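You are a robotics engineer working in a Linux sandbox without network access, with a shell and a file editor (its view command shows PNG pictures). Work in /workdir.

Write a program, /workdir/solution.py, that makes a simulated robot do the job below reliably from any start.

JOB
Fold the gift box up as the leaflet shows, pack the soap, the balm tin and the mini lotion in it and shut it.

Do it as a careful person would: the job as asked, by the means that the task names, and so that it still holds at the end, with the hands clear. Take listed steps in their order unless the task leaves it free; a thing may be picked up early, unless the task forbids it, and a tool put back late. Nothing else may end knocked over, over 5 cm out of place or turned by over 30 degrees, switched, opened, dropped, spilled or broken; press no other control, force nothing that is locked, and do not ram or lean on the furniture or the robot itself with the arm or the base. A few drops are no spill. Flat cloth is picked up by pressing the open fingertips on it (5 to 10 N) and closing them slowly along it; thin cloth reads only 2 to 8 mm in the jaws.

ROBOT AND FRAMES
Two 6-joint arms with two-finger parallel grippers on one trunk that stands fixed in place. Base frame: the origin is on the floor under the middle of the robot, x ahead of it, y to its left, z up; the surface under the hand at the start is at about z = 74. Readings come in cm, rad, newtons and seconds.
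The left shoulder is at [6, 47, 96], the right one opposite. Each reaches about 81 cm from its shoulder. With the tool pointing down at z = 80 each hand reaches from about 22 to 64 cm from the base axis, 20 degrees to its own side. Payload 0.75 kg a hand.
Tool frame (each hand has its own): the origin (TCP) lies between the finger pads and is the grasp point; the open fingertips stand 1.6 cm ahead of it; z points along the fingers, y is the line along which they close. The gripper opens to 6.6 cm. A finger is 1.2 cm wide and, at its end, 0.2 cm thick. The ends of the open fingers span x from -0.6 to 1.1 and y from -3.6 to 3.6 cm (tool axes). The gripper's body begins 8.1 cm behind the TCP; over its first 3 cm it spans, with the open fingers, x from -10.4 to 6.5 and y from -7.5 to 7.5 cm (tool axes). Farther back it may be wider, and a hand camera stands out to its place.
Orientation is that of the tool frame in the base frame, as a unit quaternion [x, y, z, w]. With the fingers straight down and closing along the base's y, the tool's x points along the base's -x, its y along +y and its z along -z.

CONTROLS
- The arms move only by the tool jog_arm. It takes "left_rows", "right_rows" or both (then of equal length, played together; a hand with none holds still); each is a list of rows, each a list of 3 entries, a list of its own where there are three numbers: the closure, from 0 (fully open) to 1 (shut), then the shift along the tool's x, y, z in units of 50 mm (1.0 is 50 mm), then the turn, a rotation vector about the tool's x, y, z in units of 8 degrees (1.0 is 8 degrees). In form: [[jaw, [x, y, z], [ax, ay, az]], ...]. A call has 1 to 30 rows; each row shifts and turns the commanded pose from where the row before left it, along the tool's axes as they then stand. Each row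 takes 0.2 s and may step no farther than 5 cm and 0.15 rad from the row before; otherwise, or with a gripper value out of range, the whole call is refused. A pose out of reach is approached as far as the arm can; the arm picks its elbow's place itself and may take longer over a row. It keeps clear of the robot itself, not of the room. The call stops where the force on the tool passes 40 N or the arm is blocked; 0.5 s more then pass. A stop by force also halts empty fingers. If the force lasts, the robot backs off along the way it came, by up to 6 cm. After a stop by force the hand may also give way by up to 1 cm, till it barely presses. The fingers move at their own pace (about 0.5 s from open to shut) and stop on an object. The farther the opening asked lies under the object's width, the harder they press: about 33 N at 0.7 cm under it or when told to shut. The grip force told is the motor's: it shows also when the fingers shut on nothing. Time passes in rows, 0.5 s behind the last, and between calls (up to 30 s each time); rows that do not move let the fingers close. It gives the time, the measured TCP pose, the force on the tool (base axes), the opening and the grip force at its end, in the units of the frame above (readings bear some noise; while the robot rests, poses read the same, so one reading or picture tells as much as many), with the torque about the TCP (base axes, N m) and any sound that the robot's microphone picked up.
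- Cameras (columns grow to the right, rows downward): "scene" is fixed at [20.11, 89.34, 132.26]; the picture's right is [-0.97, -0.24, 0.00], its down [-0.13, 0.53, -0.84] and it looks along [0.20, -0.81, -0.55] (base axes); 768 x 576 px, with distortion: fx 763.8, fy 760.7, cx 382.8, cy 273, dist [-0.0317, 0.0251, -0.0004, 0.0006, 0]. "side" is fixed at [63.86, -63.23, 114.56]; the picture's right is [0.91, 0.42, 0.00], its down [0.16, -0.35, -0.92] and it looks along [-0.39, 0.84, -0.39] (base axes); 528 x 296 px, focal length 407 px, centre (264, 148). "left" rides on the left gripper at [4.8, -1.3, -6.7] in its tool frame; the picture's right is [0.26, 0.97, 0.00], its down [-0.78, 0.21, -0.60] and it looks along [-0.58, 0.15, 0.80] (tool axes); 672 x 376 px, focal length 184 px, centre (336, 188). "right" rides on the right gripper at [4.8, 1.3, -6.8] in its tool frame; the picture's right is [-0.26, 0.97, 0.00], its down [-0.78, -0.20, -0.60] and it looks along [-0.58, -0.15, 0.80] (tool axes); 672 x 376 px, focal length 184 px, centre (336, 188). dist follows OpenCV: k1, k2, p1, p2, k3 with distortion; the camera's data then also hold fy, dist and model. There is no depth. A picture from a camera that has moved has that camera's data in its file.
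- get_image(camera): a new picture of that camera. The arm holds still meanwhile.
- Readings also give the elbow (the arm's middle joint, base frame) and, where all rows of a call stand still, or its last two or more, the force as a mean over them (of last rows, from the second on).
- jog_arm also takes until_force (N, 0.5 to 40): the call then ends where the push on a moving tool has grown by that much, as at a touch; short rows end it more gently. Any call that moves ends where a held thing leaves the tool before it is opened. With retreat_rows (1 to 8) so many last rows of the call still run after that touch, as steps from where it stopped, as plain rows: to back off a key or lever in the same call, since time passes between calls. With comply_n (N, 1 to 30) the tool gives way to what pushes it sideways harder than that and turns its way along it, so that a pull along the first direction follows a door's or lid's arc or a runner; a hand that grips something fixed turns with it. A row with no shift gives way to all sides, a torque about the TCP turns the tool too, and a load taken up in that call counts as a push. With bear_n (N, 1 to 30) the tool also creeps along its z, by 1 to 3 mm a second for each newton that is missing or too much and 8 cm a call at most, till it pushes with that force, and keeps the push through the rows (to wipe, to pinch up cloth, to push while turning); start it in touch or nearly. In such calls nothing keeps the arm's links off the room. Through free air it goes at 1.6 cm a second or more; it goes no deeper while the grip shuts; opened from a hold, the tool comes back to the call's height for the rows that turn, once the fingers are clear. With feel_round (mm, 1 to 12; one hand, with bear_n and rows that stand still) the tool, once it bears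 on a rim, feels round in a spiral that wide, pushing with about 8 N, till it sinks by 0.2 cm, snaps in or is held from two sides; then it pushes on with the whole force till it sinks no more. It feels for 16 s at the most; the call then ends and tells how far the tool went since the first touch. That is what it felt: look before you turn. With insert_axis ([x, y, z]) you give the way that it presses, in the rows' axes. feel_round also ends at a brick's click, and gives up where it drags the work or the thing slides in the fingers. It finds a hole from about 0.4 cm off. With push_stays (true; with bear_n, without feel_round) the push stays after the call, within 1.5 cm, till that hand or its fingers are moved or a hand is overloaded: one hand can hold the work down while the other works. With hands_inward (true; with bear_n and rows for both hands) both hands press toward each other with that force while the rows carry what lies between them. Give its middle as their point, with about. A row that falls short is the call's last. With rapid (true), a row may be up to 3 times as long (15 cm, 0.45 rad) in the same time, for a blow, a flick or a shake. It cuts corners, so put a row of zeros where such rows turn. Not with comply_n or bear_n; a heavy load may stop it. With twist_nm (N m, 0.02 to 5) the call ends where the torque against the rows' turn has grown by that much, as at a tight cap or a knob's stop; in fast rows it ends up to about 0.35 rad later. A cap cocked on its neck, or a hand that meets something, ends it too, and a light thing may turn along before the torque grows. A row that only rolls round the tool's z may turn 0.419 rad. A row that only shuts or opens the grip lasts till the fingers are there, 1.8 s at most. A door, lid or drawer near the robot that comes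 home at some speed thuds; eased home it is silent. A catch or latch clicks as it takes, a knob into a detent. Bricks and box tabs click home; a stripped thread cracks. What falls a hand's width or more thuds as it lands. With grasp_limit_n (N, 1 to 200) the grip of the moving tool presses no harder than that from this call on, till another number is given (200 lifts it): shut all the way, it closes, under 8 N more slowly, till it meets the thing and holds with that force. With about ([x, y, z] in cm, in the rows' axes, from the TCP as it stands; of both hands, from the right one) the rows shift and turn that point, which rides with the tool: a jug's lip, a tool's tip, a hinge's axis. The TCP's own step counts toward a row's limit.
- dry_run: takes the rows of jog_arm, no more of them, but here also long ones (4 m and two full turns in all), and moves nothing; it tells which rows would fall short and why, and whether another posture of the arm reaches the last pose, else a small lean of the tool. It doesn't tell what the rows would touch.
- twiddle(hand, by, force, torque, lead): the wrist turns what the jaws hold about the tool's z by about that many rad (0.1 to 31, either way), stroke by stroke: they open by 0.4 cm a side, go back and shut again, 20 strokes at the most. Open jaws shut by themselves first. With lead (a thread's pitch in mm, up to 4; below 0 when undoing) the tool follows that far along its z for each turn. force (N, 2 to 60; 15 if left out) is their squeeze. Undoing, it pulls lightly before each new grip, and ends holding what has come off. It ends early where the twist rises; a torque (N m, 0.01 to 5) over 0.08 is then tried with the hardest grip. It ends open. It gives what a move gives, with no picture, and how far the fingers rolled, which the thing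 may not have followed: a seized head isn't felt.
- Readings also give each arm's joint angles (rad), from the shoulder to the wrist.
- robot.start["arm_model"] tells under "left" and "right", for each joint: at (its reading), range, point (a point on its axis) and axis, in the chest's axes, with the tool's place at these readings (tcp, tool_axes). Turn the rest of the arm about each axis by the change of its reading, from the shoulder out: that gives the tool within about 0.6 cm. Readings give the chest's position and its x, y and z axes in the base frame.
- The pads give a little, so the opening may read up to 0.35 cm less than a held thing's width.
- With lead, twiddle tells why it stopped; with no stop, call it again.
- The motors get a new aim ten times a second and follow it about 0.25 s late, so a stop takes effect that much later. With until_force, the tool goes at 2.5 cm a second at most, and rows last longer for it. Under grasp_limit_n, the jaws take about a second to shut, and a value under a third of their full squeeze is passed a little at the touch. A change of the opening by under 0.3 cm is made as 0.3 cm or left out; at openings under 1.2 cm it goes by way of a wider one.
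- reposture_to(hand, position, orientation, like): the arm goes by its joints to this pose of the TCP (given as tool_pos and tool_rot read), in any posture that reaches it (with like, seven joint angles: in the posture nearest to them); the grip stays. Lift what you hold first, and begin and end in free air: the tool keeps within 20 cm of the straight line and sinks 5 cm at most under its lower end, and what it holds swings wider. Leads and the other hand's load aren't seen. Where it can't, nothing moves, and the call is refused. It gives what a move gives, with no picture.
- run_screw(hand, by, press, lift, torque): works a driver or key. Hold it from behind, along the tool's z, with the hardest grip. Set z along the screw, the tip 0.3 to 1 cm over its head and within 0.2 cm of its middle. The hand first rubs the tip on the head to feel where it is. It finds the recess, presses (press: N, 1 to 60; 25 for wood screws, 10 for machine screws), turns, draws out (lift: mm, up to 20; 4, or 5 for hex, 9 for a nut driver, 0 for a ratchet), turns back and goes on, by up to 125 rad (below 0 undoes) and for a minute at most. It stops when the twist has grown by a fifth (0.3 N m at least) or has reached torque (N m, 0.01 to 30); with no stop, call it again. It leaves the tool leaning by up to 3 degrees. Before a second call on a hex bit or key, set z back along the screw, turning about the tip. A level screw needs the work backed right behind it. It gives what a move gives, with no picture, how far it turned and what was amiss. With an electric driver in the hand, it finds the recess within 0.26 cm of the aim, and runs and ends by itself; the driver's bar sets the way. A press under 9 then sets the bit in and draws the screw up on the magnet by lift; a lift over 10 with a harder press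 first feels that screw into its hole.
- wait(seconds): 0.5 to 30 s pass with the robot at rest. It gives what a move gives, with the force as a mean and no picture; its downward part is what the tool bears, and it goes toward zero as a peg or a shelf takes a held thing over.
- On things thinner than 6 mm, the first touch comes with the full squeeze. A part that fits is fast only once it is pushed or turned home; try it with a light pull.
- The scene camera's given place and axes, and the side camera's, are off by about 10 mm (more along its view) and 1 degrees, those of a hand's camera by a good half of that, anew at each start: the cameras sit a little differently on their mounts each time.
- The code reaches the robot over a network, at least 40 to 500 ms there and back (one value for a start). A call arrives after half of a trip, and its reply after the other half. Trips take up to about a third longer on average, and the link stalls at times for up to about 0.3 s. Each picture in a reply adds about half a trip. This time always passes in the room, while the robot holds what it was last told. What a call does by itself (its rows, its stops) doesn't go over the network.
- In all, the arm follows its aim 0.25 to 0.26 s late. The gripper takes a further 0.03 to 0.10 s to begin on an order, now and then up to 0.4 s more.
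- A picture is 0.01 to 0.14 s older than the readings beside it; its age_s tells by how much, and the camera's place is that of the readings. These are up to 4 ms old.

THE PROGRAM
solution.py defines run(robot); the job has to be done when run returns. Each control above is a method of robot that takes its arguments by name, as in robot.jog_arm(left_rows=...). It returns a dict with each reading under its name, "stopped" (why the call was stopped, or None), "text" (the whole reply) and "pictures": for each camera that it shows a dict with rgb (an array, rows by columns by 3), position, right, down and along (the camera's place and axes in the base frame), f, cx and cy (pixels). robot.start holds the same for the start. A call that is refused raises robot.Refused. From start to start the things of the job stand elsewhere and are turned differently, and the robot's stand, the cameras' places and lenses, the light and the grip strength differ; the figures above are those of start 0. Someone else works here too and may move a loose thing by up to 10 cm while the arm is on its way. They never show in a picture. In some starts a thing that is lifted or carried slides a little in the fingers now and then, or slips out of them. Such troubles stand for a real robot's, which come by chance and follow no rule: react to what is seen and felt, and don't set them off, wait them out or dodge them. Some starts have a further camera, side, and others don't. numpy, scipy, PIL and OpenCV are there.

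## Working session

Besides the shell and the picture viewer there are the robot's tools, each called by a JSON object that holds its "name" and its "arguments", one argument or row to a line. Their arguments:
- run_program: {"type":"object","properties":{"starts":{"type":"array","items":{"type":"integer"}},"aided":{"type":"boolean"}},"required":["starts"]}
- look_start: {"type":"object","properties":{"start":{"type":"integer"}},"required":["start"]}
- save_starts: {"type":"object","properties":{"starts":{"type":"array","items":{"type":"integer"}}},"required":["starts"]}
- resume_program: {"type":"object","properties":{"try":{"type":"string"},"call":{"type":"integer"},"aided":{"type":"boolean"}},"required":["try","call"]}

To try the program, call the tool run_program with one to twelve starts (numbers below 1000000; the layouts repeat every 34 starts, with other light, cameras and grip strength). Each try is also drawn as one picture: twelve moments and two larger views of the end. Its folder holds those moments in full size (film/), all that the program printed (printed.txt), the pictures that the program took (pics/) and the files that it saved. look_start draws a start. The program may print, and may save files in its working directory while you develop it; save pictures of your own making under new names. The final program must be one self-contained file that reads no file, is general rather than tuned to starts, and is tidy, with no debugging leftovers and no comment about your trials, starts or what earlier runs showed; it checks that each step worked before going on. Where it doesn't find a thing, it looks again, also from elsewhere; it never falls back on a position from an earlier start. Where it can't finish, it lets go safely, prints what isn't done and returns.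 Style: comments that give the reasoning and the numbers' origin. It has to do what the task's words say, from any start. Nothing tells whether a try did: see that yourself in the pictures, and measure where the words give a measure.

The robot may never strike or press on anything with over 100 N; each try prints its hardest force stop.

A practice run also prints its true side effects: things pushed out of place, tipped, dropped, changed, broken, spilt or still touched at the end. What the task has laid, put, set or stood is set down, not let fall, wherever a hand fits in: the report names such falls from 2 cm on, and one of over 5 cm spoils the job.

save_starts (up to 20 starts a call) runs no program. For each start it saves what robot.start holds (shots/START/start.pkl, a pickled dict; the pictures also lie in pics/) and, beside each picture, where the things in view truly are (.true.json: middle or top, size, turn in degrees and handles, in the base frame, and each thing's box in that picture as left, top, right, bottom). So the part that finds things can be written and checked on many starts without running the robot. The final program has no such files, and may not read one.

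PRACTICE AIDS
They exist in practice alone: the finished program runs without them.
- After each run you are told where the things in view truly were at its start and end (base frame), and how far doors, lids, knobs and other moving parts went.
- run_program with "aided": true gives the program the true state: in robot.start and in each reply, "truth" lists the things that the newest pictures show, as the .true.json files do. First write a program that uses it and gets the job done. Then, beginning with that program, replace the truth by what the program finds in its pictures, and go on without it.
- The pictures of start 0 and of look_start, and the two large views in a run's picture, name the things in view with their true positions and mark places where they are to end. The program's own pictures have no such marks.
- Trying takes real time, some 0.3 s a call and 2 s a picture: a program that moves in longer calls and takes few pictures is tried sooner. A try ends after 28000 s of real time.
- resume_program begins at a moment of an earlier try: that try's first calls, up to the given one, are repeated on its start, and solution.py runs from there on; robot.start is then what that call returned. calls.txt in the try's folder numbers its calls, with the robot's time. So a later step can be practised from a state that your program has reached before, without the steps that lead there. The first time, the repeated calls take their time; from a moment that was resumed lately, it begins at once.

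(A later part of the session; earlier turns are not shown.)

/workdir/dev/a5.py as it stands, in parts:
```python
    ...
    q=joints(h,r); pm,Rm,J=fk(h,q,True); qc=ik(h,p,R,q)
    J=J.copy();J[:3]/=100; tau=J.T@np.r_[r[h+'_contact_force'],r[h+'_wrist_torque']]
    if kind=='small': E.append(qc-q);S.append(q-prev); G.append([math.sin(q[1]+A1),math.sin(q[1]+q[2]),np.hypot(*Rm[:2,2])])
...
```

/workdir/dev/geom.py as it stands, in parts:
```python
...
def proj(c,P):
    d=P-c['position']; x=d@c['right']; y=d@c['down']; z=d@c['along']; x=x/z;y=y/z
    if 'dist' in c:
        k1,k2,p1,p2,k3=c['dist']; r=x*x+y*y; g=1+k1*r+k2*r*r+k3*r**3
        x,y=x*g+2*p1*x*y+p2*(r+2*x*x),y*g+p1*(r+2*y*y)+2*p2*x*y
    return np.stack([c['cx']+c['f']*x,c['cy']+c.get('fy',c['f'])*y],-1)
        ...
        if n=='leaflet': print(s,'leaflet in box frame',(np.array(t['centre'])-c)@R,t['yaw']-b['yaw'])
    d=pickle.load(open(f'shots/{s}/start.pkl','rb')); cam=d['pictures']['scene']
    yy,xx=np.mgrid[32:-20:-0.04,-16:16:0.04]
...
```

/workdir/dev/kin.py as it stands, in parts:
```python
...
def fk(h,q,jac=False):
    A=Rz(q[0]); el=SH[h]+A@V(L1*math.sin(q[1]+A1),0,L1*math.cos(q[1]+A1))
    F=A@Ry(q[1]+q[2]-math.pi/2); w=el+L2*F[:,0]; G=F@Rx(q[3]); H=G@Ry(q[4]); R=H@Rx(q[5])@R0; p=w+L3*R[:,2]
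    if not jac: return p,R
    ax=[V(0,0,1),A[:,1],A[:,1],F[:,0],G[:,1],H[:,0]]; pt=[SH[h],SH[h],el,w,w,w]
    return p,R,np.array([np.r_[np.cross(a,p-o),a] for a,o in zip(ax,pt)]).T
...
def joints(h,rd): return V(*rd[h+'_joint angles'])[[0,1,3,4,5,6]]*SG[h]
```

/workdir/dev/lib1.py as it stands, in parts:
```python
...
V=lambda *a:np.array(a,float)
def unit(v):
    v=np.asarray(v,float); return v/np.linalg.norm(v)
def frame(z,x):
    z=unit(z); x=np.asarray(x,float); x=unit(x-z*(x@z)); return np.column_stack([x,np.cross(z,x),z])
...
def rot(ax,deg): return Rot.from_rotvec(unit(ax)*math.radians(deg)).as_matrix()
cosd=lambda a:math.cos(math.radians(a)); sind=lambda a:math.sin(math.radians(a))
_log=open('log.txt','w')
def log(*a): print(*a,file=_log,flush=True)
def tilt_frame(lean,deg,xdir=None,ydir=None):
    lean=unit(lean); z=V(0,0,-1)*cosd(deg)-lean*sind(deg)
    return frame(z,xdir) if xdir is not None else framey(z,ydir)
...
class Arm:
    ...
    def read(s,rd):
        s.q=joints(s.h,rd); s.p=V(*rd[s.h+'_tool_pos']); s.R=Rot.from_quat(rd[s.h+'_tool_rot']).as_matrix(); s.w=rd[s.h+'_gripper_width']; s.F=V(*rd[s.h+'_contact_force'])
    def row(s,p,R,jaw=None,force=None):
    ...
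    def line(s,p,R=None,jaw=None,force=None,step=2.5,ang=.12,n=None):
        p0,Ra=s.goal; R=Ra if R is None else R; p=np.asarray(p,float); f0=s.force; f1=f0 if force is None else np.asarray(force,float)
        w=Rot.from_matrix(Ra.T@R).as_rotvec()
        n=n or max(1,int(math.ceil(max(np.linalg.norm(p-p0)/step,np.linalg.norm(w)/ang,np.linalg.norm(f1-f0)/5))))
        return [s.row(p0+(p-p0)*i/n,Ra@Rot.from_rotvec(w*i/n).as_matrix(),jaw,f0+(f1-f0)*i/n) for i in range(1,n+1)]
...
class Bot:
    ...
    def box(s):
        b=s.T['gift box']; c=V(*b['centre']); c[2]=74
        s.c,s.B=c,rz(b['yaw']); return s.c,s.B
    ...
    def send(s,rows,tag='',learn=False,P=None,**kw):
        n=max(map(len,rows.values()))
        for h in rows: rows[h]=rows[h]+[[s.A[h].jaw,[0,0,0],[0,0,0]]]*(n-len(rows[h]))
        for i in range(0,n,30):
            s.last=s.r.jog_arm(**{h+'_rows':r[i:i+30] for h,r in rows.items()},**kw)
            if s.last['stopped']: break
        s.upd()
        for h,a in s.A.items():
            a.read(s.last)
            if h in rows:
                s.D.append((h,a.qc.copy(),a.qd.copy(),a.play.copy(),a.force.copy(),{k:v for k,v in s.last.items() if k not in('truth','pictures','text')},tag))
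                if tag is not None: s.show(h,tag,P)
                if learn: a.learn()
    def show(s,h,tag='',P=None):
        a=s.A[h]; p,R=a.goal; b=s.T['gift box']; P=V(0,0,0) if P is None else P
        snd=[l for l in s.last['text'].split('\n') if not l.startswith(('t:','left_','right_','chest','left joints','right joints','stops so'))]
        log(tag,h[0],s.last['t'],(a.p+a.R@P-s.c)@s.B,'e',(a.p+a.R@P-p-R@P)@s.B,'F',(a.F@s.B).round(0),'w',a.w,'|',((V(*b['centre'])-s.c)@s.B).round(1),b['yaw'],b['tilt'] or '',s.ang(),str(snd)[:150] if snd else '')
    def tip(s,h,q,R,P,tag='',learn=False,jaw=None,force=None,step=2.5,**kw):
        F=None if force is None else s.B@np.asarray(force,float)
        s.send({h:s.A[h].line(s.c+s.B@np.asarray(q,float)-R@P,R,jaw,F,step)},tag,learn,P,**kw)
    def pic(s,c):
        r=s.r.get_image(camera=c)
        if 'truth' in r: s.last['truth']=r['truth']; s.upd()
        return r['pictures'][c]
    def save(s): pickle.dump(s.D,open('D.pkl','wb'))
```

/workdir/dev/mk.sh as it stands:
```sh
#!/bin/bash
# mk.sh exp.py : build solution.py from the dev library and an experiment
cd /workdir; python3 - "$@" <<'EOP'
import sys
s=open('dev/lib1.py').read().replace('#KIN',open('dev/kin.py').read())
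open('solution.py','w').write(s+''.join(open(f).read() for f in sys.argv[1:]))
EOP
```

```bash
cd /workdir; cat $(dev/L)/log.txt
```

```text
 l 3.0 [-0.23 28.13 19.79] e [-0.23  0.13 -0.21] F [ 0. -0.  1.] w 6.6 | [0.  0.  0.1] -13.0   
 r 6.4 [ 0.08 -3.27  4.22] e [ 0.08 -0.27  0.22] F [-1. -4.  2.] w 0.0 | [0.  0.  0.1] -13.0   
 r 7.4 [ 0.06 -2.9   1.02] e [0.06 0.1  0.02] F [-1. -3.  1.] w 0.0 | [0.  0.  0.1] -13.0   
 r 8.2 [ 0.08 -2.85  0.63] e [0.08 0.15 0.33] F [-1. -0.  1.] w 0.0 | [0.  0.  0.1] -13.0   
hold r 9.4 [ 0.1  -2.86  0.37] e [0.1  0.14 0.07] F [ 0. -2. 14.] w 0.0 | [0.  0.  0.1] -13.0   
 l 11.6 [ 0.41 30.83  5.39] e [0.41 0.33 0.39] F [-2. -2.  0.] w 6.6 | [0.  0.  0.1] -13.0   
 l 12.6 [ 0.06 30.54  1.58] e [0.06 0.04 0.08] F [-3. -1.  2.] w 6.6 | [0.  0.  0.1] -13.0   
T55 l 13.5 [-0.27 30.44 -0.12] e [-0.27 -0.06 -0.12] F [-5. -1.  6.] w 6.53 | [0.  0.  0.1] -13.0   
y29.5 l 14.9 [-0.1  30.14 -0.08] e [-0.1   0.64 -0.08] F [ 2.  2. -2.] w 6.6 | [0.  0.  0.1] -13.0   
y28.5 l 16.3 [-0.12 29.24 -0.09] e [-0.12  0.74 -0.09] F [0. 3. 1.] w 6.6 | [0.  0.  0.1] -13.0   
y28 l 17.2 [-0.13 28.34 -0.07] e [-0.13  0.34 -0.07] F [ 2.  2. -2.] w 6.6 | [0.  0.  0.1] -13.0   
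y27.5 l 18.2 [-0.05 28.23 -0.07] e [-0.05  0.73 -0.07] F [ 2.  5. -1.] w 6.6 | [0.  0.  0.1] -13.0   
y27 l 19.2 [ 0.06 28.23 -0.08] e [ 0.06  1.23 -0.08] F [ 2.  7. -0.] w 6.6 | [0.  0.  0.1] -13.0   
y26.5 l 20.2 [ 0.17 28.22 -0.07] e [ 0.17  1.72 -0.07] F [ 3.  9. -1.] w 6.6 | [0.  0.  0.1] -13.0   
z0.3 l 21.1 [ 0.17 28.22  0.27] e [ 0.17  1.72 -0.03] F [ 1. 10. -3.] w 6.6 | [0.  0.  0.1] -13.0  l=1 
z0.6 l 21.9 [ 0.17 28.2   0.63] e [0.17 1.7  0.03] F [ 2.  9. -2.] w 6.6 | [0.  0.  0.1] -13.0  lf=1 l=1 
z1 l 22.9 [ 0.18 28.18  0.96] e [ 0.18  1.68 -0.04] F [ 2.  9. -2.] w 6.6 | [0.  0.  0.1] -13.0  lf=1 l=2 bw=1 
z1.5 l 23.9 [ 0.18 28.14  1.43] e [ 0.18  1.64 -0.07] F [ 3.  8. -3.] w 6.6 | [0.  0.  0.1] -13.0  lf=1 l=3 bw=1 
out l 25.0 [-0.04 30.94  1.32] e [-0.04 -0.06 -0.18] F [-4. -1.  2.] w 6.6 | [0.  0.  0.1] -13.0  lf=1 
 l 26.2 [-0.1  30.36  4.88] e [-0.1  -0.14 -0.12] F [ 3.  1. -2.] w 6.6 | [0.  0.  0.1] -13.0  lf=1 
 l 27.3 [-0.32 30.47  1.39] e [-0.32 -0.03 -0.11] F [-2. -0.  2.] w 6.6 | [0.  0.  0.1] -13.0  lf=1 
T40 l 28.2 [-0.07 30.51 -0.07] e [-0.07  0.01 -0.07] F [-6. -0.  8.] w 6.55 | [0.  0.  0.1] -13.0  lf=1 
y29.5 l 29.6 [ 0.05 29.93 -0.1 ] e [ 0.05  0.43 -0.1 ] F [ 2.  2. -1.] w 6.6 | [0.  0.  0.1] -13.0  lf=1 
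y28.5 l 31.0 [ 0.13 28.82 -0.07] e [ 0.13  0.32 -0.07] F [ 2.  2. -1.] w 6.6 | [0.  0.  0.1] -13.0  lf=1 
y28 l 32.0 [ 0.15 28.52 -0.08] e [ 0.15  0.52 -0.08] F [ 3.  2. -2.] w 6.6 | [0.  0.  0.1] -13.0  lf=1 
y27.5 l 33.0 [ 0.12 28.35 -0.09] e [ 0.12  0.85 -0.09] F [ 2.  4. -0.] w 6.6 | [0.  0.  0.1] -13.0  lf=1 
y27 l 34.0 [ 0.13 28.33 -0.09] e [ 0.13  1.33 -0.09] F [ 2.  5. -1.] w 6.6 | [0.  0.  0.1] -13.0  lf=1 
y26.5 l 35.0 [ 0.14 28.32 -0.08] e [ 0.14  1.82 -0.08] F [2. 7. 0.] w 6.6 | [0.  0.  0.1] -13.0  lf=1 
z0.3 l 35.9 [ 0.2  28.31  0.24] e [ 0.2   1.81 -0.06] F [ 1.  9. -3.] w 6.6 | [0.  0.  0.1] -13.0  lf=1 l=1 
z0.6 l 36.7 [ 0.23 28.26  0.57] e [ 0.23  1.76 -0.03] F [ 1.  9. -2.] w 6.6 | [0.  0.  0.1] -14.0  lf=1 l=1 bw=1 
z1 l 37.7 [ 0.26 28.29  0.95] e [ 0.26  1.79 -0.05] F [ 1.  9. -2.] w 6.6 | [0.  0.  0.1] -14.0  lf=1 l=2 bw=1 
z1.5 l 38.7 [ 0.23 28.22  1.55] e [0.23 1.72 0.05] F [ 2.  7. -3.] w 6.6 | [0.  0.  0.1] -14.0  lf=1 l=3 bw=2 
out l 39.8 [ 0.14 31.32  1.56] e [0.14 0.32 0.06] F [-3. -1.  1.] w 6.6 | [0.  0.  0.1] -14.0  lf=1 
 l 41.0 [ 0.16 30.53  4.91] e [ 0.16  0.03 -0.09] F [ 2.  1. -2.] w 6.6 | [0.  0.  0.1] -14.0  lf=1 
 l 42.0 [-0.18 30.56  1.65] e [-0.18  0.06  0.15] F [1. 1. 1.] w 6.6 | [0.  0.  0.1] -14.0  lf=1 
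T25 l 42.8 [-0.44 30.54 -0.07] e [-0.44  0.04 -0.07] F [-7.  2. 11.] w 6.55 | [0.  0.  0.1] -14.0  lf=1 
y29.5 l 44.1 [-0.09 29.5  -0.05] e [-0.09 -0.   -0.05] F [ 2.  1. -0.] w 6.6 | [0.  0.  0.1] -14.0  lf=1 
y28.5 l 45.5 [ 0.06 28.63 -0.05] e [ 0.06  0.13 -0.05] F [ 3.  1. -1.] w 6.6 | [0.  0.  0.1] -14.0  lf=1 
y28 l 46.5 [-0.01 28.44 -0.04] e [-0.01  0.44 -0.04] F [ 3.  3. -1.] w 6.6 | [0.  0.  0.1] -14.0  lf=1 
y27.5 l 47.5 [-0.   28.42 -0.04] e [-0.    0.92 -0.04] F [ 3.  5. -1.] w 6.6 | [0.  0.  0.1] -14.0  lf=1 
y27 l 48.5 [ 0.04 28.4  -0.03] e [ 0.04  1.4  -0.03] F [ 1.  6. -1.] w 6.6 | [0.  0.  0.1] -14.0  lf=1 
y26.5 l 49.5 [ 0.04 28.39 -0.03] e [ 0.04  1.89 -0.03] F [0. 9. 0.] w 6.6 | [0.  0.  0.1] -14.0  lf=1 
z0.3 l 50.4 [ 0.02 28.4   0.09] e [ 0.02  1.9  -0.21] F [ 0.  9. -3.] w 6.6 | [0.  0.  0.1] -14.0  lf=1 
z0.6 l 51.2 [ 0.01 28.38  0.43] e [ 0.01  1.88 -0.17] F [ 1. 11. -2.] w 6.6 | [0.  0.  0.1] -14.0  lf=1 l=1 bw=1 
z1 l 52.2 [ 0.02 28.37  0.85] e [ 0.02  1.87 -0.15] F [ 1.  9. -3.] w 6.6 | [0.  0.  0.1] -14.0  lf=1 l=2 bw=1 
z1.5 l 53.1 [ 0.04 28.37  1.35] e [ 0.04  1.87 -0.15] F [ 1.  9. -2.] w 6.6 | [0.  0.  0.1] -14.0  lf=1 l=3 bw=2 
out l 54.2 [-0.   30.95  1.36] e [-0.   -0.05 -0.14] F [-2. -0.  1.] w 6.6 | [0.  0.  0.1] -14.0  lf=1 
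```

```bash
cd /workdir
cat > dev/e7.py <<'EOF'
def run(robot):
    b=Bot(robot); c,B=b.box(); X,Y=B[:,0],B[:,1]; P0=V(.25,0,1.6)
    b.tip('left',V(5,15,20),frame([0,0,-1],-X),P0,learn=True)
    lean=unit((V(6,-47,74)-c)*V(1,1,0)); Rr=tilt_frame(lean,40,xdir=lean)
    b.tip('right',V(-1,-5,4),Rr,P0,jaw=1,learn=True)
    b.tip('right',V(-1,-5,1),Rr,P0,learn=True)
    b.tip('right',V(-1,-5,.3),Rr,P0,force=[0,0,-15],tag='hold')
    Rl=tilt_frame(X,10,xdir=-Y); sg=np.sign(Rl[:,1]@X); P=V(.25,3.35*sg,1.6); y=2
    b.tip('left',V(14.6,y,5),Rl,P,learn=True,force=[0,0,0])
    b.tip('left',V(14.6,y,1),Rl,P,learn=True)
    b.tip('left',V(14.6,y,0),Rl,P,force=[0,0,-2],tag='table')
    b.tip('left',V(13.45,y,0),Rl,P,step=.3,force=[-2,0,-1])
    b.tip('left',V(13.45,y,0),Rl,P,step=.3,force=[-8,0,0])
    def arc(a,r,f,**k): b.tip('left',V(8.65+r*cosd(a),y,r*sind(a)),Rl,P,force=[-f*cosd(a),0,-f*sind(a)],tag=f'a{a} r{r}',**k)
    for a in (5,10,15,20,25,30,35,40,45): arc(a,4.8,8,step=.3)
    b.pic('left'); b.pic('scene')
    arc(45,6,0); arc(0,6.5,0,step=1)
    b.pic('scene')
    b.save()
EOF
dev/mk.sh dev/e7.py
```

```text
(no output)
```

{"name": "run_program", "arguments": {
  "starts": [33],
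  "aided": true
}}

```text
start 33: the program ran to its end; ended at 28 s after 23 calls; force stops 0; side effects: gift is still touched; picture: runs/009_start33/film.png
truly, at the start (base frame, cm): gift box middle [36.6, 10.9, 74.1], turned -13.0 degrees; soap middle [41.5, -20.7, 75.9], turned 107.0 degrees; gift box inside top [36.7, 11.1, 74.3], turned -13.0 degrees; balm tin middle [50.0, -18.1, 75.8], turned 91.0 degrees; mini lotion middle [58.8, -17.5, 75.9], turned -174.0 degrees; gift box front wall middle [34.5, 1.8, 74.1], turned to -0.0 degrees (shut 90.0, open 0.0); gift box left side middle [25.9, 13.5, 74.1], turned to 0.0 degrees (shut 90.0, open 0.0); gift box wall top middle [33.8, -0.8, 74.1], turned to -0.0 degrees (shut 90.0, open 0.0); gift box back wall middle [38.8, 20.0, 74.1], turned to -0.0 degrees (shut 90.0, open 0.0); gift box left front ear middle [23.7, 4.2, 74.1], turned to -0.0 degrees (shut 90.0, open 0.0); gift box inner wall middle [33.2, -3.5, 74.1], turned to 0.0 degrees (shut 90.0, open 0.0); gift box left back ear middle [28.0, 22.5, 74.1], turned to 0.0 degrees (shut 90.0, open 0.0); gift box right side middle [47.4, 8.4, 74.1], turned to 0.0 degrees (shut 90.0, open 0.0); gift box right front ear middle [45.2, -0.9, 74.1], turned to -0.0 degrees (shut 90.0, open 0.0); gift box right back ear middle [49.5, 17.4, 74.1], turned to 0.0 degrees (shut 90.0, open 0.0); gift box lid middle [40.8, 28.5, 74.1], turned to -0.0 degrees (shut 90.0, open 0.0)
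truly, at the end (base frame, cm): gift box middle [36.1, 11.5, 74.1], turned -10.0 degrees; soap middle [41.5, -20.7, 75.9], turned 107.0 degrees; gift box inside top [36.1, 11.6, 74.3], turned -10.0 degrees; balm tin middle [50.0, -18.1, 75.8], turned 91.0 degrees; mini lotion middle [58.8, -17.5, 75.9], turned -174.0 degrees; gift box right side middle [46.9, 9.5, 74.1], turned to 0.0 degrees (shut 90.0, open 0.0); gift box front wall middle [34.4, 2.3, 74.1], turned to 0.0 degrees (shut 90.0, open 0.0); gift box wall top middle [33.9, -0.4, 74.2], turned to -0.0 degrees (shut 90.0, open 0.0); gift box right back ear middle [48.6, 18.6, 74.2], turned to 0.0 degrees (shut 90.0, open 0.0); gift box left front ear middle [23.5, 4.1, 74.2], turned to 0.0 degrees (shut 90.0, open 0.0); gift box left side middle [25.2, 13.4, 74.1], turned to 0.0 degrees (shut 90.0, open 0.0); gift box inner wall middle [33.4, -3.1, 74.2], turned to -0.0 degrees (shut 90.0, open 0.0); gift box right front ear middle [45.2, 0.1, 74.2], turned to 0.0 degrees (shut 90.0, open 0.0); gift box back wall middle [37.7, 20.6, 74.2], turned to 0.0 degrees (shut 90.0, open 0.0); gift box left back ear middle [26.9, 22.6, 74.2], turned to 0.0 degrees (shut 90.0, open 0.0); gift box right lid wing middle [49.2, 27.8, 74.2], turned to 0.0 degrees (shut 90.0, open 0.0)
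truly, parts that move: gift box front wall turns from 90 (shut) to 0 (open) degrees: -0 at the start, -0 to -0 on the way, 0 at the end; gift box left side turns from 90 (shut) to 0 (open) degrees: 0 at the start, 0 to 0 on the way, 0 at the end; gift box wall top turns from 90 (shut) to 0 (open) degrees: -0 at the start, -0 to -0 on the way, -0 at the end; gift box back wall turns from 90 (shut) to 0 (open) degrees: -0 at the start, -0 to -0 on the way, 0 at the end; gift box left front ear turns from 90 (shut) to 0 (open) degrees: -0 at the start, -0 to -0 on the way, 0 at the end; gift box inner wall turns from 90 (shut) to 0 (open) degrees: 0 at the start, 0 to 0 on the way, -0 at the end; gift box left back ear turns from 90 (shut) to 0 (open) degrees: 0 at the start, 0 to 0 on the way, 0 at the end; gift box right side turns from 90 (shut) to 0 (open) degrees: 0 at the start, 0 to 13.8 on the way, 0 at the end
```

```bash
cd /workdir; tail -n +5 $(dev/L)/log.txt
```

```text
 l 11.3 [14.69  2.11  5.62] e [0.09 0.11 0.62] F [-7.  4.  1.] w 6.6 | [0.1 0.1 0.1] -13.0   
 l 12.2 [14.79  1.96  1.15] e [ 0.19 -0.04  0.15] F [-1. -0.  2.] w 6.6 | [0.1 0.1 0.1] -13.0   
table l 13.1 [14.61  2.03  0.08] e [0.01 0.03 0.08] F [-5.  3.  7.] w 6.58 | [0.1 0.1 0.1] -13.0   
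 l 14.5 [13.65  2.11  0.09] e [0.2  0.11 0.09] F [ 8. -3. -0.] w 6.6 | [0.1 0.1 0.1] -13.0   
 l 15.5 [13.56  2.14  0.1 ] e [0.11 0.14 0.1 ] F [11. -2. -1.] w 6.6 | [0.1 0.1 0.1] -13.0   
a5 r4.8 l 16.5 [13.31  2.47  0.17] e [-0.12  0.47 -0.25] F [ 9. -0. -2.] w 6.6 | [-0.2  0.3  0.1] -12.0  rs=1 
a10 r4.8 l 17.5 [13.23  2.53  0.35] e [-0.15  0.53 -0.49] F [12. -2. -4.] w 6.6 | [-0.3  0.2  0.1] -12.0  rs=3 
a15 r4.8 l 18.6 [13.11  2.66  0.61] e [-0.18  0.66 -0.63] F [12. -1. -3.] w 6.6 | [-0.4  0.2  0.1] -12.0  rs=6 
a20 r4.8 l 19.6 [12.99  2.78  0.78] e [-0.17  0.78 -0.87] F [13. -0. -4.] w 6.6 | [-0.4  0.3  0.1] -11.0  rs=8 
a25 r4.8 l 20.6 [12.86  2.92  1.03] e [-0.14  0.92 -1.  ] F [13. -1. -5.] w 6.6 | [-0.5  0.4  0.1] -11.0  rs=12 
a30 r4.8 l 21.6 [12.72  2.99  1.24] e [-0.08  0.99 -1.16] F [13. -1. -4.] w 6.6 | [-0.6  0.4  0.1] -11.0  rs=14 
a35 r4.8 l 22.6 [11.43  1.4   1.54] e [-1.15 -0.6  -1.22] F [ 6. -3. -2.] w 6.6 | [-0.7  0.4  0.1] -10.0   
a40 r4.8 l 23.6 [11.14  1.56  1.82] e [-1.18 -0.44 -1.26] F [ 6. -3. -2.] w 6.6 | [-0.7  0.4  0.1] -10.0   
a45 r4.8 l 24.7 [11.01  1.62  2.03] e [-1.03 -0.38 -1.37] F [ 7. -3. -2.] w 6.6 | [-0.6  0.5  0.1] -10.0   
a45 r6 l 25.9 [12.89  1.71  4.22] e [ 0.   -0.29 -0.03] F [-6.  4. -1.] w 6.6 | [-0.6  0.5  0.1] -10.0   
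a0 r6.5 l 27.5 [15.01  1.93  0.08] e [-0.14 -0.07  0.08] F [-7.  3.  2.] w 6.6 | [-0.6  0.5  0.1] -10.0   
```

```bash
cd /workdir; cat > dev/a6.py <<'EOF'
import glob,sys
exec(open('dev/lib1.py').read().replace("open('log.txt','w')","None").replace('#KIN',open('dev/kin.py').read()))
np.set_printoptions(precision=1)
for f in sys.argv[1:]:
  D=pickle.load(open(f,'rb'))
  for hh in ('left',):
    E=[];T=[]
    for h,qc,qd,play,force,r,tag in D:
        if h!=hh: continue
        q=joints(h,r); pm,Rm,J=fk(h,q,True); J=J.copy();J[:3]/=100; tau=J.T@np.r_[r[h+'_contact_force'],r[h+'_wrist_torque']]
        E.append(qc-q);T.append(tau)
        if '009' in f: print(tag,q.round(2),((qc-q)*1000),tau)
    E=np.array(E);T=np.array(T)
    print([(round(-1/np.polyfit(T[:,j],E[:,j],1)[0]),round(-np.polyfit(E[:,j],T[:,j],1)[0]),round(np.corrcoef(E[:,j],T[:,j])[0,1],2)) for j in range(6)])
EOF
python3 dev/a6.py runs/008*/D.pkl runs/009*/D.pkl
```

```text
[(85, 82, np.float64(-0.98)), (101, 26, np.float64(-0.51)), (179, 120, np.float64(-0.82)), (99, 45, np.float64(-0.68)), (176, 76, np.float64(-0.66)), (14, 7, np.float64(-0.69))]
 [-0.5  0.4  1.4  0.   1.4 -0.3] [  4.3 -14.3  -1.9  -8.6  -8.4   6.9] [-0.1 -0.3 -0.  -0.   0.2 -0. ]
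 [-0.7  1.1  0.6 -0.1  1.6 -2. ] [ -3.   -5.9 -36.6  -7.7   9.7  -4.5] [0.1 0.7 1.6 0.1 1.5 0. ]
 [-0.7  1.1  0.6 -0.1  1.5 -2. ] [ -4.7 -11.4 -10.8  -5.5   1.8   7.3] [-0.2 -1.2 -0.4 -0.1  0.2 -0. ]
table [-0.7  1.2  0.6 -0.1  1.5 -2. ] [ -6.4 -12.6   1.8  -2.6  -9.1   3.5] [ 0.5 -3.1 -0.6  0.1  1.2 -0.1]
 [-0.7  1.1  0.8 -0.1  1.4 -2. ] [-11.7 -41.3  12.1  -6.5  -6.2  -2.6] [ 0.7 -1.5 -2.3  0.3 -1.8  0.1]
 [-0.7  1.1  0.8 -0.1  1.4 -2. ] [-19.5 -33.9   4.5 -18.6  12.7  -1.6] [ 1.8 -1.4 -2.7  0.7 -2.2  0.1]
a5 r4.8 [-0.7  1.1  0.8 -0.1  1.4 -2. ] [-23.6 -31.5  -8.  -18.1  21.6  -4. ] [ 1.9 -1.  -2.1  0.8 -1.8  0. ]
a10 r4.8 [-0.7  1.1  0.8 -0.1  1.4 -2. ] [-23.9 -34.9  -4.3 -17.7  18.7  -5.1] [ 2.  -0.3 -2.5  0.7 -2.6  0. ]
a15 r4.8 [-0.7  1.1  0.8 -0.1  1.4 -2. ] [-26.5 -35.7  -6.4 -17.3  21.   -6. ] [ 2.5 -0.5 -2.4  0.9 -2.4 -0. ]
a20 r4.8 [-0.7  1.1  0.8 -0.1  1.4 -2. ] [-27.2 -40.   -1.5 -16.7  15.4  -1. ] [ 3.1 -0.3 -2.5  1.  -2.6 -0. ]
a25 r4.8 [-0.7  1.1  0.8 -0.1  1.4 -2. ] [-28.1 -42.6   1.1 -18.1  12.4  -2.2] [ 2.9  0.3 -2.2  1.  -2.6 -0. ]
a30 r4.8 [-0.7  1.   0.8 -0.1  1.4 -2. ] [-29.2 -47.4   8.2 -17.4   7.4  -2.5] [ 2.6  0.1 -2.4  0.9 -2.7 -0. ]
a35 r4.8 [-0.7  1.   0.8 -0.1  1.5 -2. ] [ -0.5 -50.    9.5  -4.6  -9.1  -4. ] [ 0.3 -0.2 -1.5  0.1 -1.4  0. ]
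a40 r4.8 [-0.7  1.   0.9 -0.1  1.4 -2. ] [ -1.9 -46.5   4.6  -3.8  -9.9  -5.6] [ 0.2 -0.3 -1.6  0.1 -1.5  0. ]
a45 r4.8 [-0.7  1.   0.9 -0.1  1.4 -2. ] [ -3.6 -51.5  11.4  -2.9 -11.9  -7.3] [ 0.3 -0.3 -1.7  0.1 -1.5 -0. ]
a45 r6 [-0.7  1.   0.8 -0.1  1.5 -2. ] [  6.1 -21.1  -7.   -1.   -1.3   0.6] [0.1 1.5 2.1 0.1 1.4 0. ]
a0 r6.5 [-0.7  1.2  0.6 -0.1  1.5 -2. ] [  3.3 -10.1 -28.5   4.4   5.9   6.5] [-0.4  0.5  1.5 -0.1  1.5 -0. ]
[(98, 91, np.float64(-0.96)), (2106, 2, np.float64(-0.03)), (177, 83, np.float64(-0.68)), (61, 50, np.float64(-0.91)), (345, 54, np.float64(-0.4)), (22, 4, np.float64(-0.43))]
```

```bash
cd /workdir; sed -i 's/^STIFF=.*/STIFF=V(88,250,220,50,80,15)/' dev/lib1.py; cat > dev/maps.py <<'EOF'
import sys; sys.path.insert(0,'dev')
from geom import *
tiles=[]
for s in range(34):
    d=pickle.load(open(f'shots/{s}/start.pkl','rb'))
    xx,yy=np.mgrid[85:5:-0.4,60:-45:-0.4]; P=np.stack([xx,yy,0*xx+74],-1); out=None
    for c in ('scene','left','right','side'):
        cam=d['pictures'][c]; uv=proj(cam,P).astype(np.float32); uv[((P-cam['position'])@cam['along'])<1]=-5
        im=cv2.remap(cam['rgb'][...,::-1].copy(),uv[...,0],uv[...,1],cv2.INTER_LINEAR)
        if out is None: out=im
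        else:
            f=out.astype(int); g=im.astype(int)
            m=((f.max(2)<75)&(f.max(2)-f.min(2)<16))&(g.max(2)-g.min(2)>16); out[m]=im[m]
    px=lambda x,y:(int((60-y)/.4),int((85-x)/.4))
    for x in range(10,85,10): cv2.line(out,px(x,60),px(x,-45),(90,90,90) if x!=30 else (255,255,255),1)
    cv2.line(out,px(5,0),px(85,0),(255,255,255),1)
    cv2.circle(out,px(6,47),int(60/.4),(255,200,0),1); cv2.circle(out,px(6,-47),int(60/.4),(0,200,255),1);cv2.circle(out,px(6,-47),int(72/.4),(0,200,255),1)
    cv2.putText(out,str(s),(3,18),0,.6,(0,255,255),2); tiles.append(out)
tiles+=[tiles[0]*0]*2
cv2.imwrite('pics/a.png',np.vstack([np.hstack(tiles[i:i+6]) for i in range(0,36,6)]))
EOF
python3 dev/maps.py
```

```text
(no output)
```

View /workdir/pics/a.png

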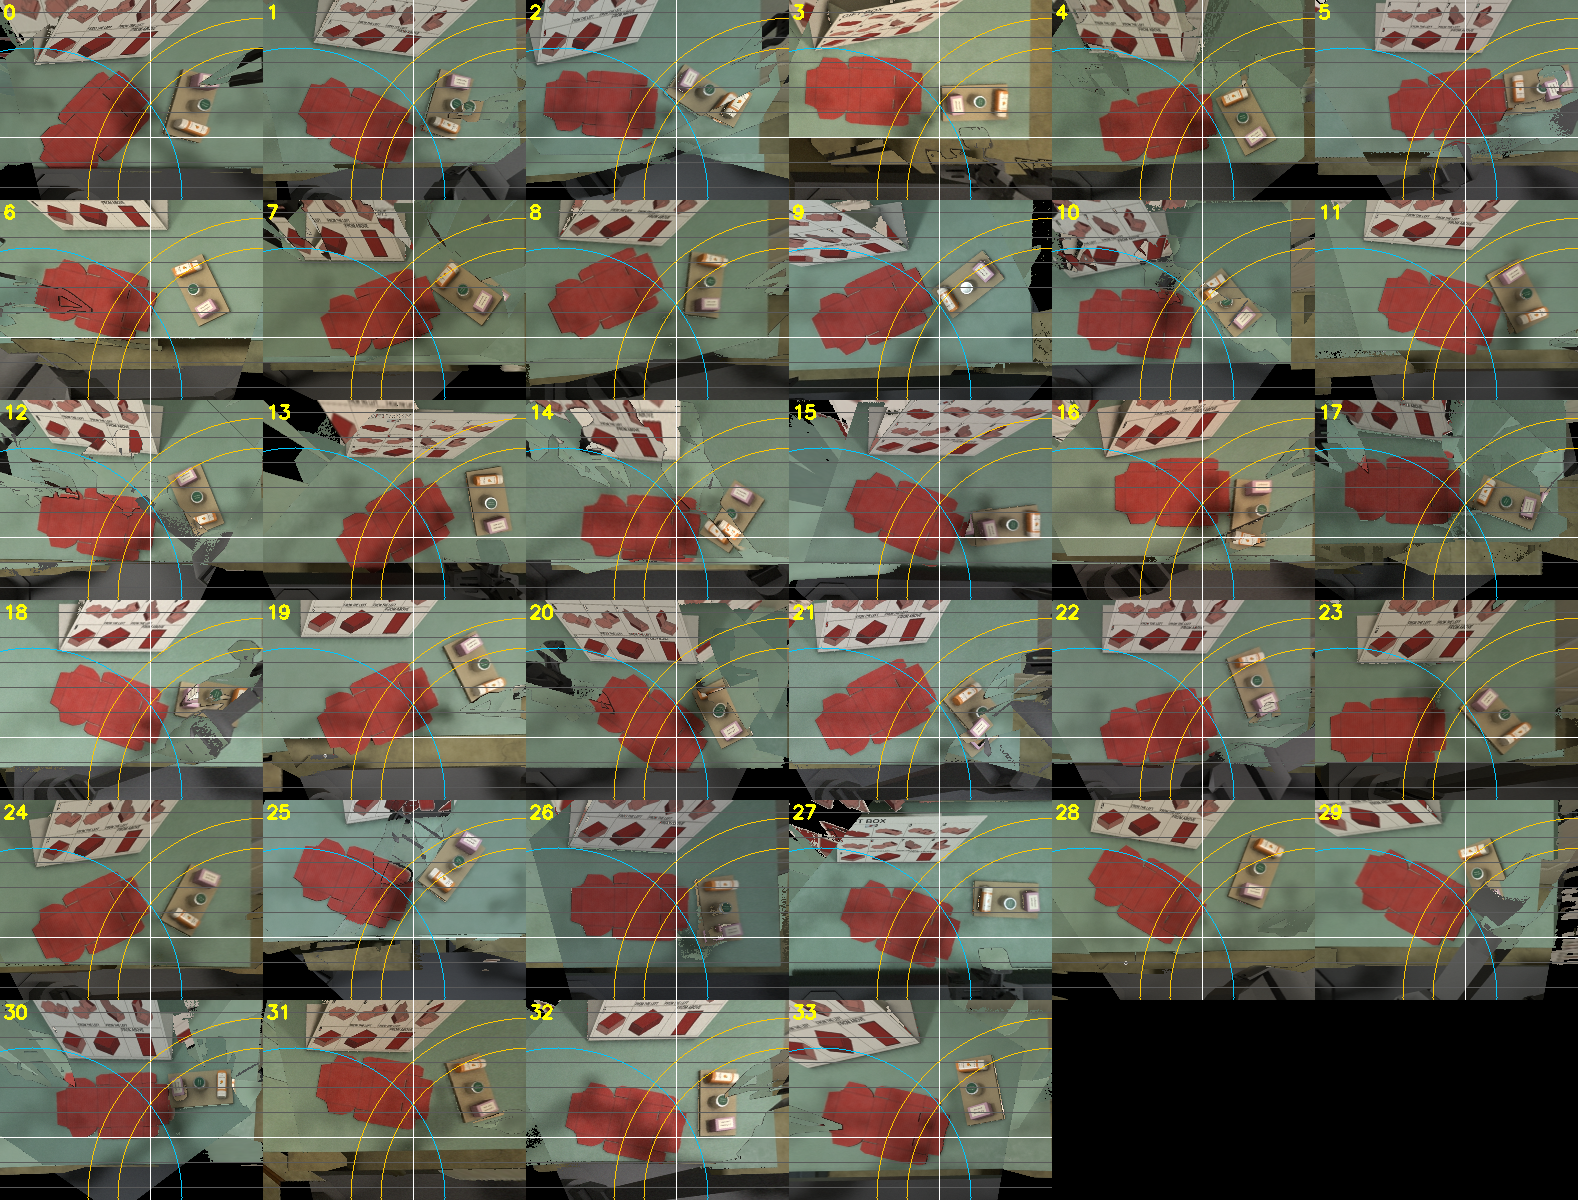

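```bash
cd /workdir
cat > dev/e8.py <<'EOF'
def run(robot):
    b=Bot(robot); c,B=b.box(); X,Y=B[:,0],B[:,1]; P0=V(.25,0,1.6)
    b.tip('left',V(5,15,20),frame([0,0,-1],-X),P0,learn=True)
    Rr=tilt_frame(-Y,42,xdir=-Y)
    b.tip('right',V(0,-3,4),Rr,P0,jaw=1,learn=True)
    b.tip('right',V(0,-3,1),Rr,P0,learn=True)
    b.tip('right',V(0,-3,.6),Rr,P0,force=[0,0,-18],tag='hold')
    Rl=rot(Y,8)@tilt_frame(Y,30,xdir=Y); sg=np.sign(Rl[:,1]@X); P=V(.85,3.35*sg,1.6); y=1
    b.tip('left',V(14.6,y,5),Rl,P,learn=True,force=[0,0,0])
    b.tip('left',V(14.6,y,1),Rl,P,learn=True)
    b.tip('left',V(14.6,y,0),Rl,P,force=[0,0,-2],tag='table')
    b.tip('left',V(13.45,y,0),Rl,P,step=.3,force=[-2,0,-1])
    b.tip('left',V(13.45,y,0),Rl,P,step=.3,force=[-7,0,0])
    A=b.A['left']
    def arc(a,r,f): return A.line(c+B@V(8.65+r*cosd(a),y,r*sind(a))-Rl@P,Rl,force=B@V(-f*cosd(a),0,-f*sind(a)))
    def go(L,tag): b.send({'left':sum((arc(*l) for l in L),[])},tag,P=P)
    go([(a,4.8,7-a/15) for a in (8,16,24,32,40,48)],'a48')
    b.pic('left'); b.pic('scene')
    go([(48,6,0),(30,6.3,0),(5,6.3,0)],'free')
    for top in (70,90,110,130,150,170):
        go([(10,3,0)]+[(a,3,0) for a in range(20,top+1,10)],f'to{top}')
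        go([(a,3.5,0) for a in range(top,9,-10)],'free')
    b.last=robot.wait(seconds=20); b.show('left','wait')
    b.pic('scene')
    b.save()
EOF
dev/mk.sh dev/e8.py
```

```text
(no output)
```

{"name": "run_program", "arguments": {
  "starts": [33],
  "aided": true
}}

```text
start 33: the program ran to its end; ended at 76 s after 27 calls; force stops 0; side effects: gift is still touched; picture: runs/010_start33/film.png
truly, at the start (base frame, cm): gift box middle [36.6, 10.9, 74.1], turned -13.0 degrees; soap middle [41.5, -20.7, 75.9], turned 107.0 degrees; gift box inside top [36.7, 11.1, 74.3], turned -13.0 degrees; balm tin middle [50.0, -18.1, 75.8], turned 91.0 degrees; mini lotion middle [58.8, -17.5, 75.9], turned -174.0 degrees; gift box front wall middle [34.5, 1.8, 74.1], turned to -0.0 degrees (shut 90.0, open 0.0); gift box left side middle [25.9, 13.5, 74.1], turned to 0.0 degrees (shut 90.0, open 0.0); gift box wall top middle [33.8, -0.8, 74.1], turned to -0.0 degrees (shut 90.0, open 0.0); gift box back wall middle [38.8, 20.0, 74.1], turned to -0.0 degrees (shut 90.0, open 0.0); gift box left front ear middle [23.7, 4.2, 74.1], turned to -0.0 degrees (shut 90.0, open 0.0); gift box inner wall middle [33.2, -3.5, 74.1], turned to 0.0 degrees (shut 90.0, open 0.0); gift box left back ear middle [28.0, 22.5, 74.1], turned to 0.0 degrees (shut 90.0, open 0.0); gift box right side middle [47.4, 8.4, 74.1], turned to 0.0 degrees (shut 90.0, open 0.0); gift box right front ear middle [45.2, -0.9, 74.1], turned to -0.0 degrees (shut 90.0, open 0.0); gift box right back ear middle [49.5, 17.4, 74.1], turned to 0.0 degrees (shut 90.0, open 0.0); gift box lid middle [40.8, 28.5, 74.1], turned to -0.0 degrees (shut 90.0, open 0.0)
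truly, at the end (base frame, cm): gift box middle [36.5, 11.0, 74.1], turned -13.0 degrees; soap middle [41.5, -20.7, 75.9], turned 107.0 degrees; gift box inside top [36.5, 11.2, 74.3], turned -13.0 degrees; balm tin middle [50.0, -18.1, 75.8], turned 91.0 degrees; mini lotion middle [58.8, -17.5, 75.9], turned -174.0 degrees; gift box right side middle [47.3, 8.6, 74.3], turned to 4.2 degrees (shut 90.0, open 0.0); gift box front wall middle [34.5, 1.9, 74.1], turned to 0.0 degrees (shut 90.0, open 0.0); gift box wall top middle [33.9, -0.7, 74.2], turned to -0.0 degrees (shut 90.0, open 0.0); gift box right back ear middle [49.3, 17.7, 74.3], turned to 0.0 degrees (shut 90.0, open 0.0); gift box right front ear middle [45.2, -0.6, 74.3], turned to 0.0 degrees (shut 90.0, open 0.0); gift box left side middle [25.7, 13.4, 74.1], turned to 0.0 degrees (shut 90.0, open 0.0); gift box inner wall middle [33.3, -3.4, 74.2], turned to -0.0 degrees (shut 90.0, open 0.0); gift box left front ear middle [23.7, 4.2, 74.2], turned to 0.0 degrees (shut 90.0, open 0.0); gift box back wall middle [38.5, 20.1, 74.1], turned to 0.0 degrees (shut 90.0, open 0.0); gift box left back ear middle [27.7, 22.5, 74.2], turned to 0.0 degrees (shut 90.0, open 0.0); gift box right lid wing middle [50.2, 26.9, 74.2], turned to -0.0 degrees (shut 90.0, open 0.0)
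truly, parts that move: gift box front wall turns from 90 (shut) to 0 (open) degrees: -0 at the start, -0 to -0 on the way, 0 at the end; gift box left side turns from 90 (shut) to 0 (open) degrees: 0 at the start, 0 to 0 on the way, 0 at the end; gift box wall top turns from 90 (shut) to 0 (open) degrees: -0 at the start, -0 to -0 on the way, -0 at the end; gift box back wall turns from 90 (shut) to 0 (open) degrees: -0 at the start, -0 to -0 on the way, 0 at the end; gift box left front ear turns from 90 (shut) to 0 (open) degrees: -0 at the start, -0 to -0 on the way, 0 at the end; gift box inner wall turns from 90 (shut) to 0 (open) degrees: 0 at the start, 0 to 0 on the way, -0 at the end; gift box left back ear turns from 90 (shut) to 0 (open) degrees: 0 at the start, 0 to 0 on the way, 0 at the end; gift box right side turns from 90 (shut) to 0 (open) degrees: 0 at the start, 0 to 4.2 on the way, 4.2 at the end
```

```bash
cd /workdir; tail -n +4 $(dev/L)/log.txt
```

```text
hold r 8.1 [ 0.12 -3.04  0.74] e [ 0.12 -0.04  0.14] F [-1. -1. 19.] w 0.0 | [0.  0.  0.1] -13.0   
 l 11.4 [14.76  1.44  5.46] e [0.16 0.44 0.46] F [-5.  2.  1.] w 6.6 | [0.  0.  0.1] -13.0   
 l 12.5 [14.61  1.03  0.89] e [ 0.01  0.03 -0.11] F [-5.  2.  1.] w 6.6 | [0.  0.  0.1] -13.0   
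table l 13.3 [14.95  0.9   0.33] e [ 0.35 -0.1   0.33] F [-1.  0.  2.] w 6.6 | [0.  0.  0.1] -13.0   
 l 14.7 [13.26  0.66 -0.09] e [-0.19 -0.34 -0.09] F [ 6. -2. -3.] w 6.6 | [0.  0.  0.1] -13.0   
 l 15.7 [13.23  0.67  0.07] e [-0.22 -0.33  0.07] F [ 9. -1. -3.] w 6.6 | [0.  0.  0.1] -13.0  rs=2 
a48 l 17.5 [11.22  0.52  3.03] e [-0.64 -0.48 -0.54] F [ 6. -1. -2.] w 6.6 | [-0.1  0.1  0.1] -13.0  rs=4 
free l 19.2 [14.87  0.71  1.04] e [-0.05 -0.29  0.49] F [-5.  1.  2.] w 6.6 | [-0.1  0.1  0.1] -13.0  rs=4 
to70 l 21.4 [9.87 0.83 3.06] e [ 0.2  -0.17  0.25] F [ 6. -1. -2.] w 6.6 | [-0.1  0.1  0.1] -13.0  rs=4 
free l 23.4 [12.17  0.73  0.93] e [ 0.08 -0.27  0.32] F [-4.  2.  1.] w 6.6 | [-0.1  0.1  0.1] -13.0  rs=4 
to90 l 25.7 [8.84 0.81 3.21] e [ 0.19 -0.19  0.21] F [ 4. -1. -3.] w 6.6 | [-0.1  0.1  0.1] -13.0  rs=4 
free l 28.1 [12.32  0.67  0.96] e [ 0.23 -0.33  0.35] F [-5.  1.  1.] w 6.6 | [-0.1  0.1  0.1] -13.0  rs=4 
to110 l 30.9 [7.88 0.85 3.1 ] e [ 0.26 -0.15  0.28] F [ 5. -2. -2.] w 6.6 | [-0.1  0.1  0.1] -13.0  rs=4 
free l 33.7 [12.22  0.67  0.86] e [ 0.13 -0.33  0.25] F [-4.  1.  1.] w 6.6 | [-0.1  0.1  0.1] -13.0  rs=4 
to130 l 36.9 [6.94 0.79 2.57] e [ 0.21 -0.21  0.27] F [ 4. -1. -2.] w 6.6 | [-0.1  0.1  0.1] -13.0  rs=4 
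free l 40.1 [12.28  0.66  0.92] e [ 0.19 -0.34  0.31] F [-4.  0.  2.] w 6.6 | [-0.1  0.1  0.1] -13.0  rs=4 
to150 l 43.7 [6.31 0.8  1.79] e [ 0.26 -0.2   0.29] F [ 2.  0. -0.] w 6.6 | [-0.1  0.1  0.1] -13.0  rs=4 
free l 47.3 [12.21  0.72  0.94] e [ 0.12 -0.28  0.33] F [-4.  2.  2.] w 6.6 | [-0.1  0.1  0.1] -13.0  rs=4 
to170 l 51.3 [5.94 0.75 0.75] e [ 0.25 -0.25  0.23] F [ 1. -0.  2.] w 6.6 | [-0.1  0.1  0.1] -13.0  rs=4 
free l 55.3 [12.21  0.65  0.85] e [ 0.12 -0.35  0.24] F [-4.  1.  2.] w 6.6 | [-0.1  0.1  0.1] -13.0  rs=4 
wait l 75.8 [9.13 0.74 3.08] e [ 0.1  -0.32  0.21] F [-4.  1.  2.] w 6.6 | [-0.1  0.1  0.1] -13.0  rs=4 
```

```bash
cd /workdir; python3 - <<'EOF'
s=open('dev/e8.py').read()
s=s.replace("force=[0,0,-2],tag='table'","force=[0,0,-6],tag='table'").replace("force=[-2,0,-1])","force=[-4,0,-5])").replace("force=[-7,0,0])","force=[-8,0,-2])")
s=s.replace("go([(48,6,0),(30,6.3,0),(5,6.3,0)],'free')","go([(48,6,0),(30,6.3,0),(0,6.3,0),(-5,6.3,0)],'free')")
s=s.replace("go([(10,3,0)]+[(a,3,0) for a in range(20,top+1,10)],f'to{top}')","go([(-5,5,0),(-5,4,0),(-3,3.5,0),(10,3.3,0)]+[(a,3,0) for a in range(20,top+1,10)],f'to{top}')")
s=s.replace("go([(a,3.5,0) for a in range(top,9,-10)],'free')","go([(a,3.5,0) for a in range(top,9,-10)]+[(0,5,0)],'free')")
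s=s.replace("(70,90,110,130,150,170)","(40,70,90,110,130,150,170)")
open('dev/e8.py','w').write(s)
EOF
dev/mk.sh dev/e8.py
```

```text
(no output)
```

{"name": "run_program", "arguments": {
  "starts": [33],
  "aided": true
}}

```text
start 33: the program ran to its end; ended at 85 s after 29 calls; force stops 0; side effects: gift is still touched; picture: runs/011_start33/film.png
truly, at the start (base frame, cm): gift box middle [36.6, 10.9, 74.1], turned -13.0 degrees; soap middle [41.5, -20.7, 75.9], turned 107.0 degrees; gift box inside top [36.7, 11.1, 74.3], turned -13.0 degrees; balm tin middle [50.0, -18.1, 75.8], turned 91.0 degrees; mini lotion middle [58.8, -17.5, 75.9], turned -174.0 degrees; gift box front wall middle [34.5, 1.8, 74.1], turned to -0.0 degrees (shut 90.0, open 0.0); gift box left side middle [25.9, 13.5, 74.1], turned to 0.0 degrees (shut 90.0, open 0.0); gift box wall top middle [33.8, -0.8, 74.1], turned to -0.0 degrees (shut 90.0, open 0.0); gift box back wall middle [38.8, 20.0, 74.1], turned to -0.0 degrees (shut 90.0, open 0.0); gift box left front ear middle [23.7, 4.2, 74.1], turned to -0.0 degrees (shut 90.0, open 0.0); gift box inner wall middle [33.2, -3.5, 74.1], turned to 0.0 degrees (shut 90.0, open 0.0); gift box left back ear middle [28.0, 22.5, 74.1], turned to 0.0 degrees (shut 90.0, open 0.0); gift box right side middle [47.4, 8.4, 74.1], turned to 0.0 degrees (shut 90.0, open 0.0); gift box right front ear middle [45.2, -0.9, 74.1], turned to -0.0 degrees (shut 90.0, open 0.0); gift box right back ear middle [49.5, 17.4, 74.1], turned to 0.0 degrees (shut 90.0, open 0.0); gift box lid middle [40.8, 28.5, 74.1], turned to -0.0 degrees (shut 90.0, open 0.0)
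truly, at the end (base frame, cm): gift box middle [36.3, 11.1, 74.1], turned -11.0 degrees; soap middle [41.5, -20.7, 75.9], turned 107.0 degrees; gift box inside top [36.3, 11.3, 74.3], turned -11.0 degrees; balm tin middle [50.0, -18.1, 75.8], turned 91.0 degrees; mini lotion middle [58.8, -17.5, 75.9], turned -174.0 degrees; gift box right side middle [45.7, 9.3, 76.4], turned to 68.5 degrees (shut 90.0, open 0.0); gift box front wall middle [34.5, 2.0, 74.1], turned to 0.0 degrees (shut 90.0, open 0.0); gift box right back ear middle [47.5, 18.3, 76.4], turned to -0.2 degrees (shut 90.0, open 0.0); gift box wall top middle [33.9, -0.7, 74.2], turned to -0.0 degrees (shut 90.0, open 0.0); gift box right front ear middle [43.8, -0.1, 76.4], turned to -0.2 degrees (shut 90.0, open 0.0); gift box left side middle [25.5, 13.3, 74.2], turned to 0.0 degrees (shut 90.0, open 0.0); gift box inner wall middle [33.4, -3.3, 74.2], turned to -0.0 degrees (shut 90.0, open 0.0); gift box left front ear middle [23.6, 4.0, 74.2], turned to 0.0 degrees (shut 90.0, open 0.0); gift box back wall middle [38.2, 20.3, 74.1], turned to 0.0 degrees (shut 90.0, open 0.0); gift box left back ear middle [27.3, 22.4, 74.2], turned to 0.0 degrees (shut 90.0, open 0.0); gift box right lid wing middle [49.8, 27.2, 74.2], turned to 0.0 degrees (shut 90.0, open 0.0)
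truly, parts that move: gift box front wall turns from 90 (shut) to 0 (open) degrees: -0 at the start, -0 to -0 on the way, 0 at the end; gift box left side turns from 90 (shut) to 0 (open) degrees: 0 at the start, 0 to 0 on the way, 0 at the end; gift box wall top turns from 90 (shut) to 0 (open) degrees: -0 at the start, -0 to -0 on the way, -0 at the end; gift box back wall turns from 90 (shut) to 0 (open) degrees: -0 at the start, -0 to 0.1 on the way, 0 at the end; gift box left front ear turns from 90 (shut) to 0 (open) degrees: -0 at the start, -0 to -0 on the way, 0 at the end; gift box inner wall turns from 90 (shut) to 0 (open) degrees: 0 at the start, 0 to 0 on the way, -0 at the end; gift box left back ear turns from 90 (shut) to 0 (open) degrees: 0 at the start, 0 to 0 on the way, 0 at the end; gift box right side turns from 90 (shut) to 0 (open) degrees: 0 at the start, 0 to 134.2 on the way, 68.5 at the end
```

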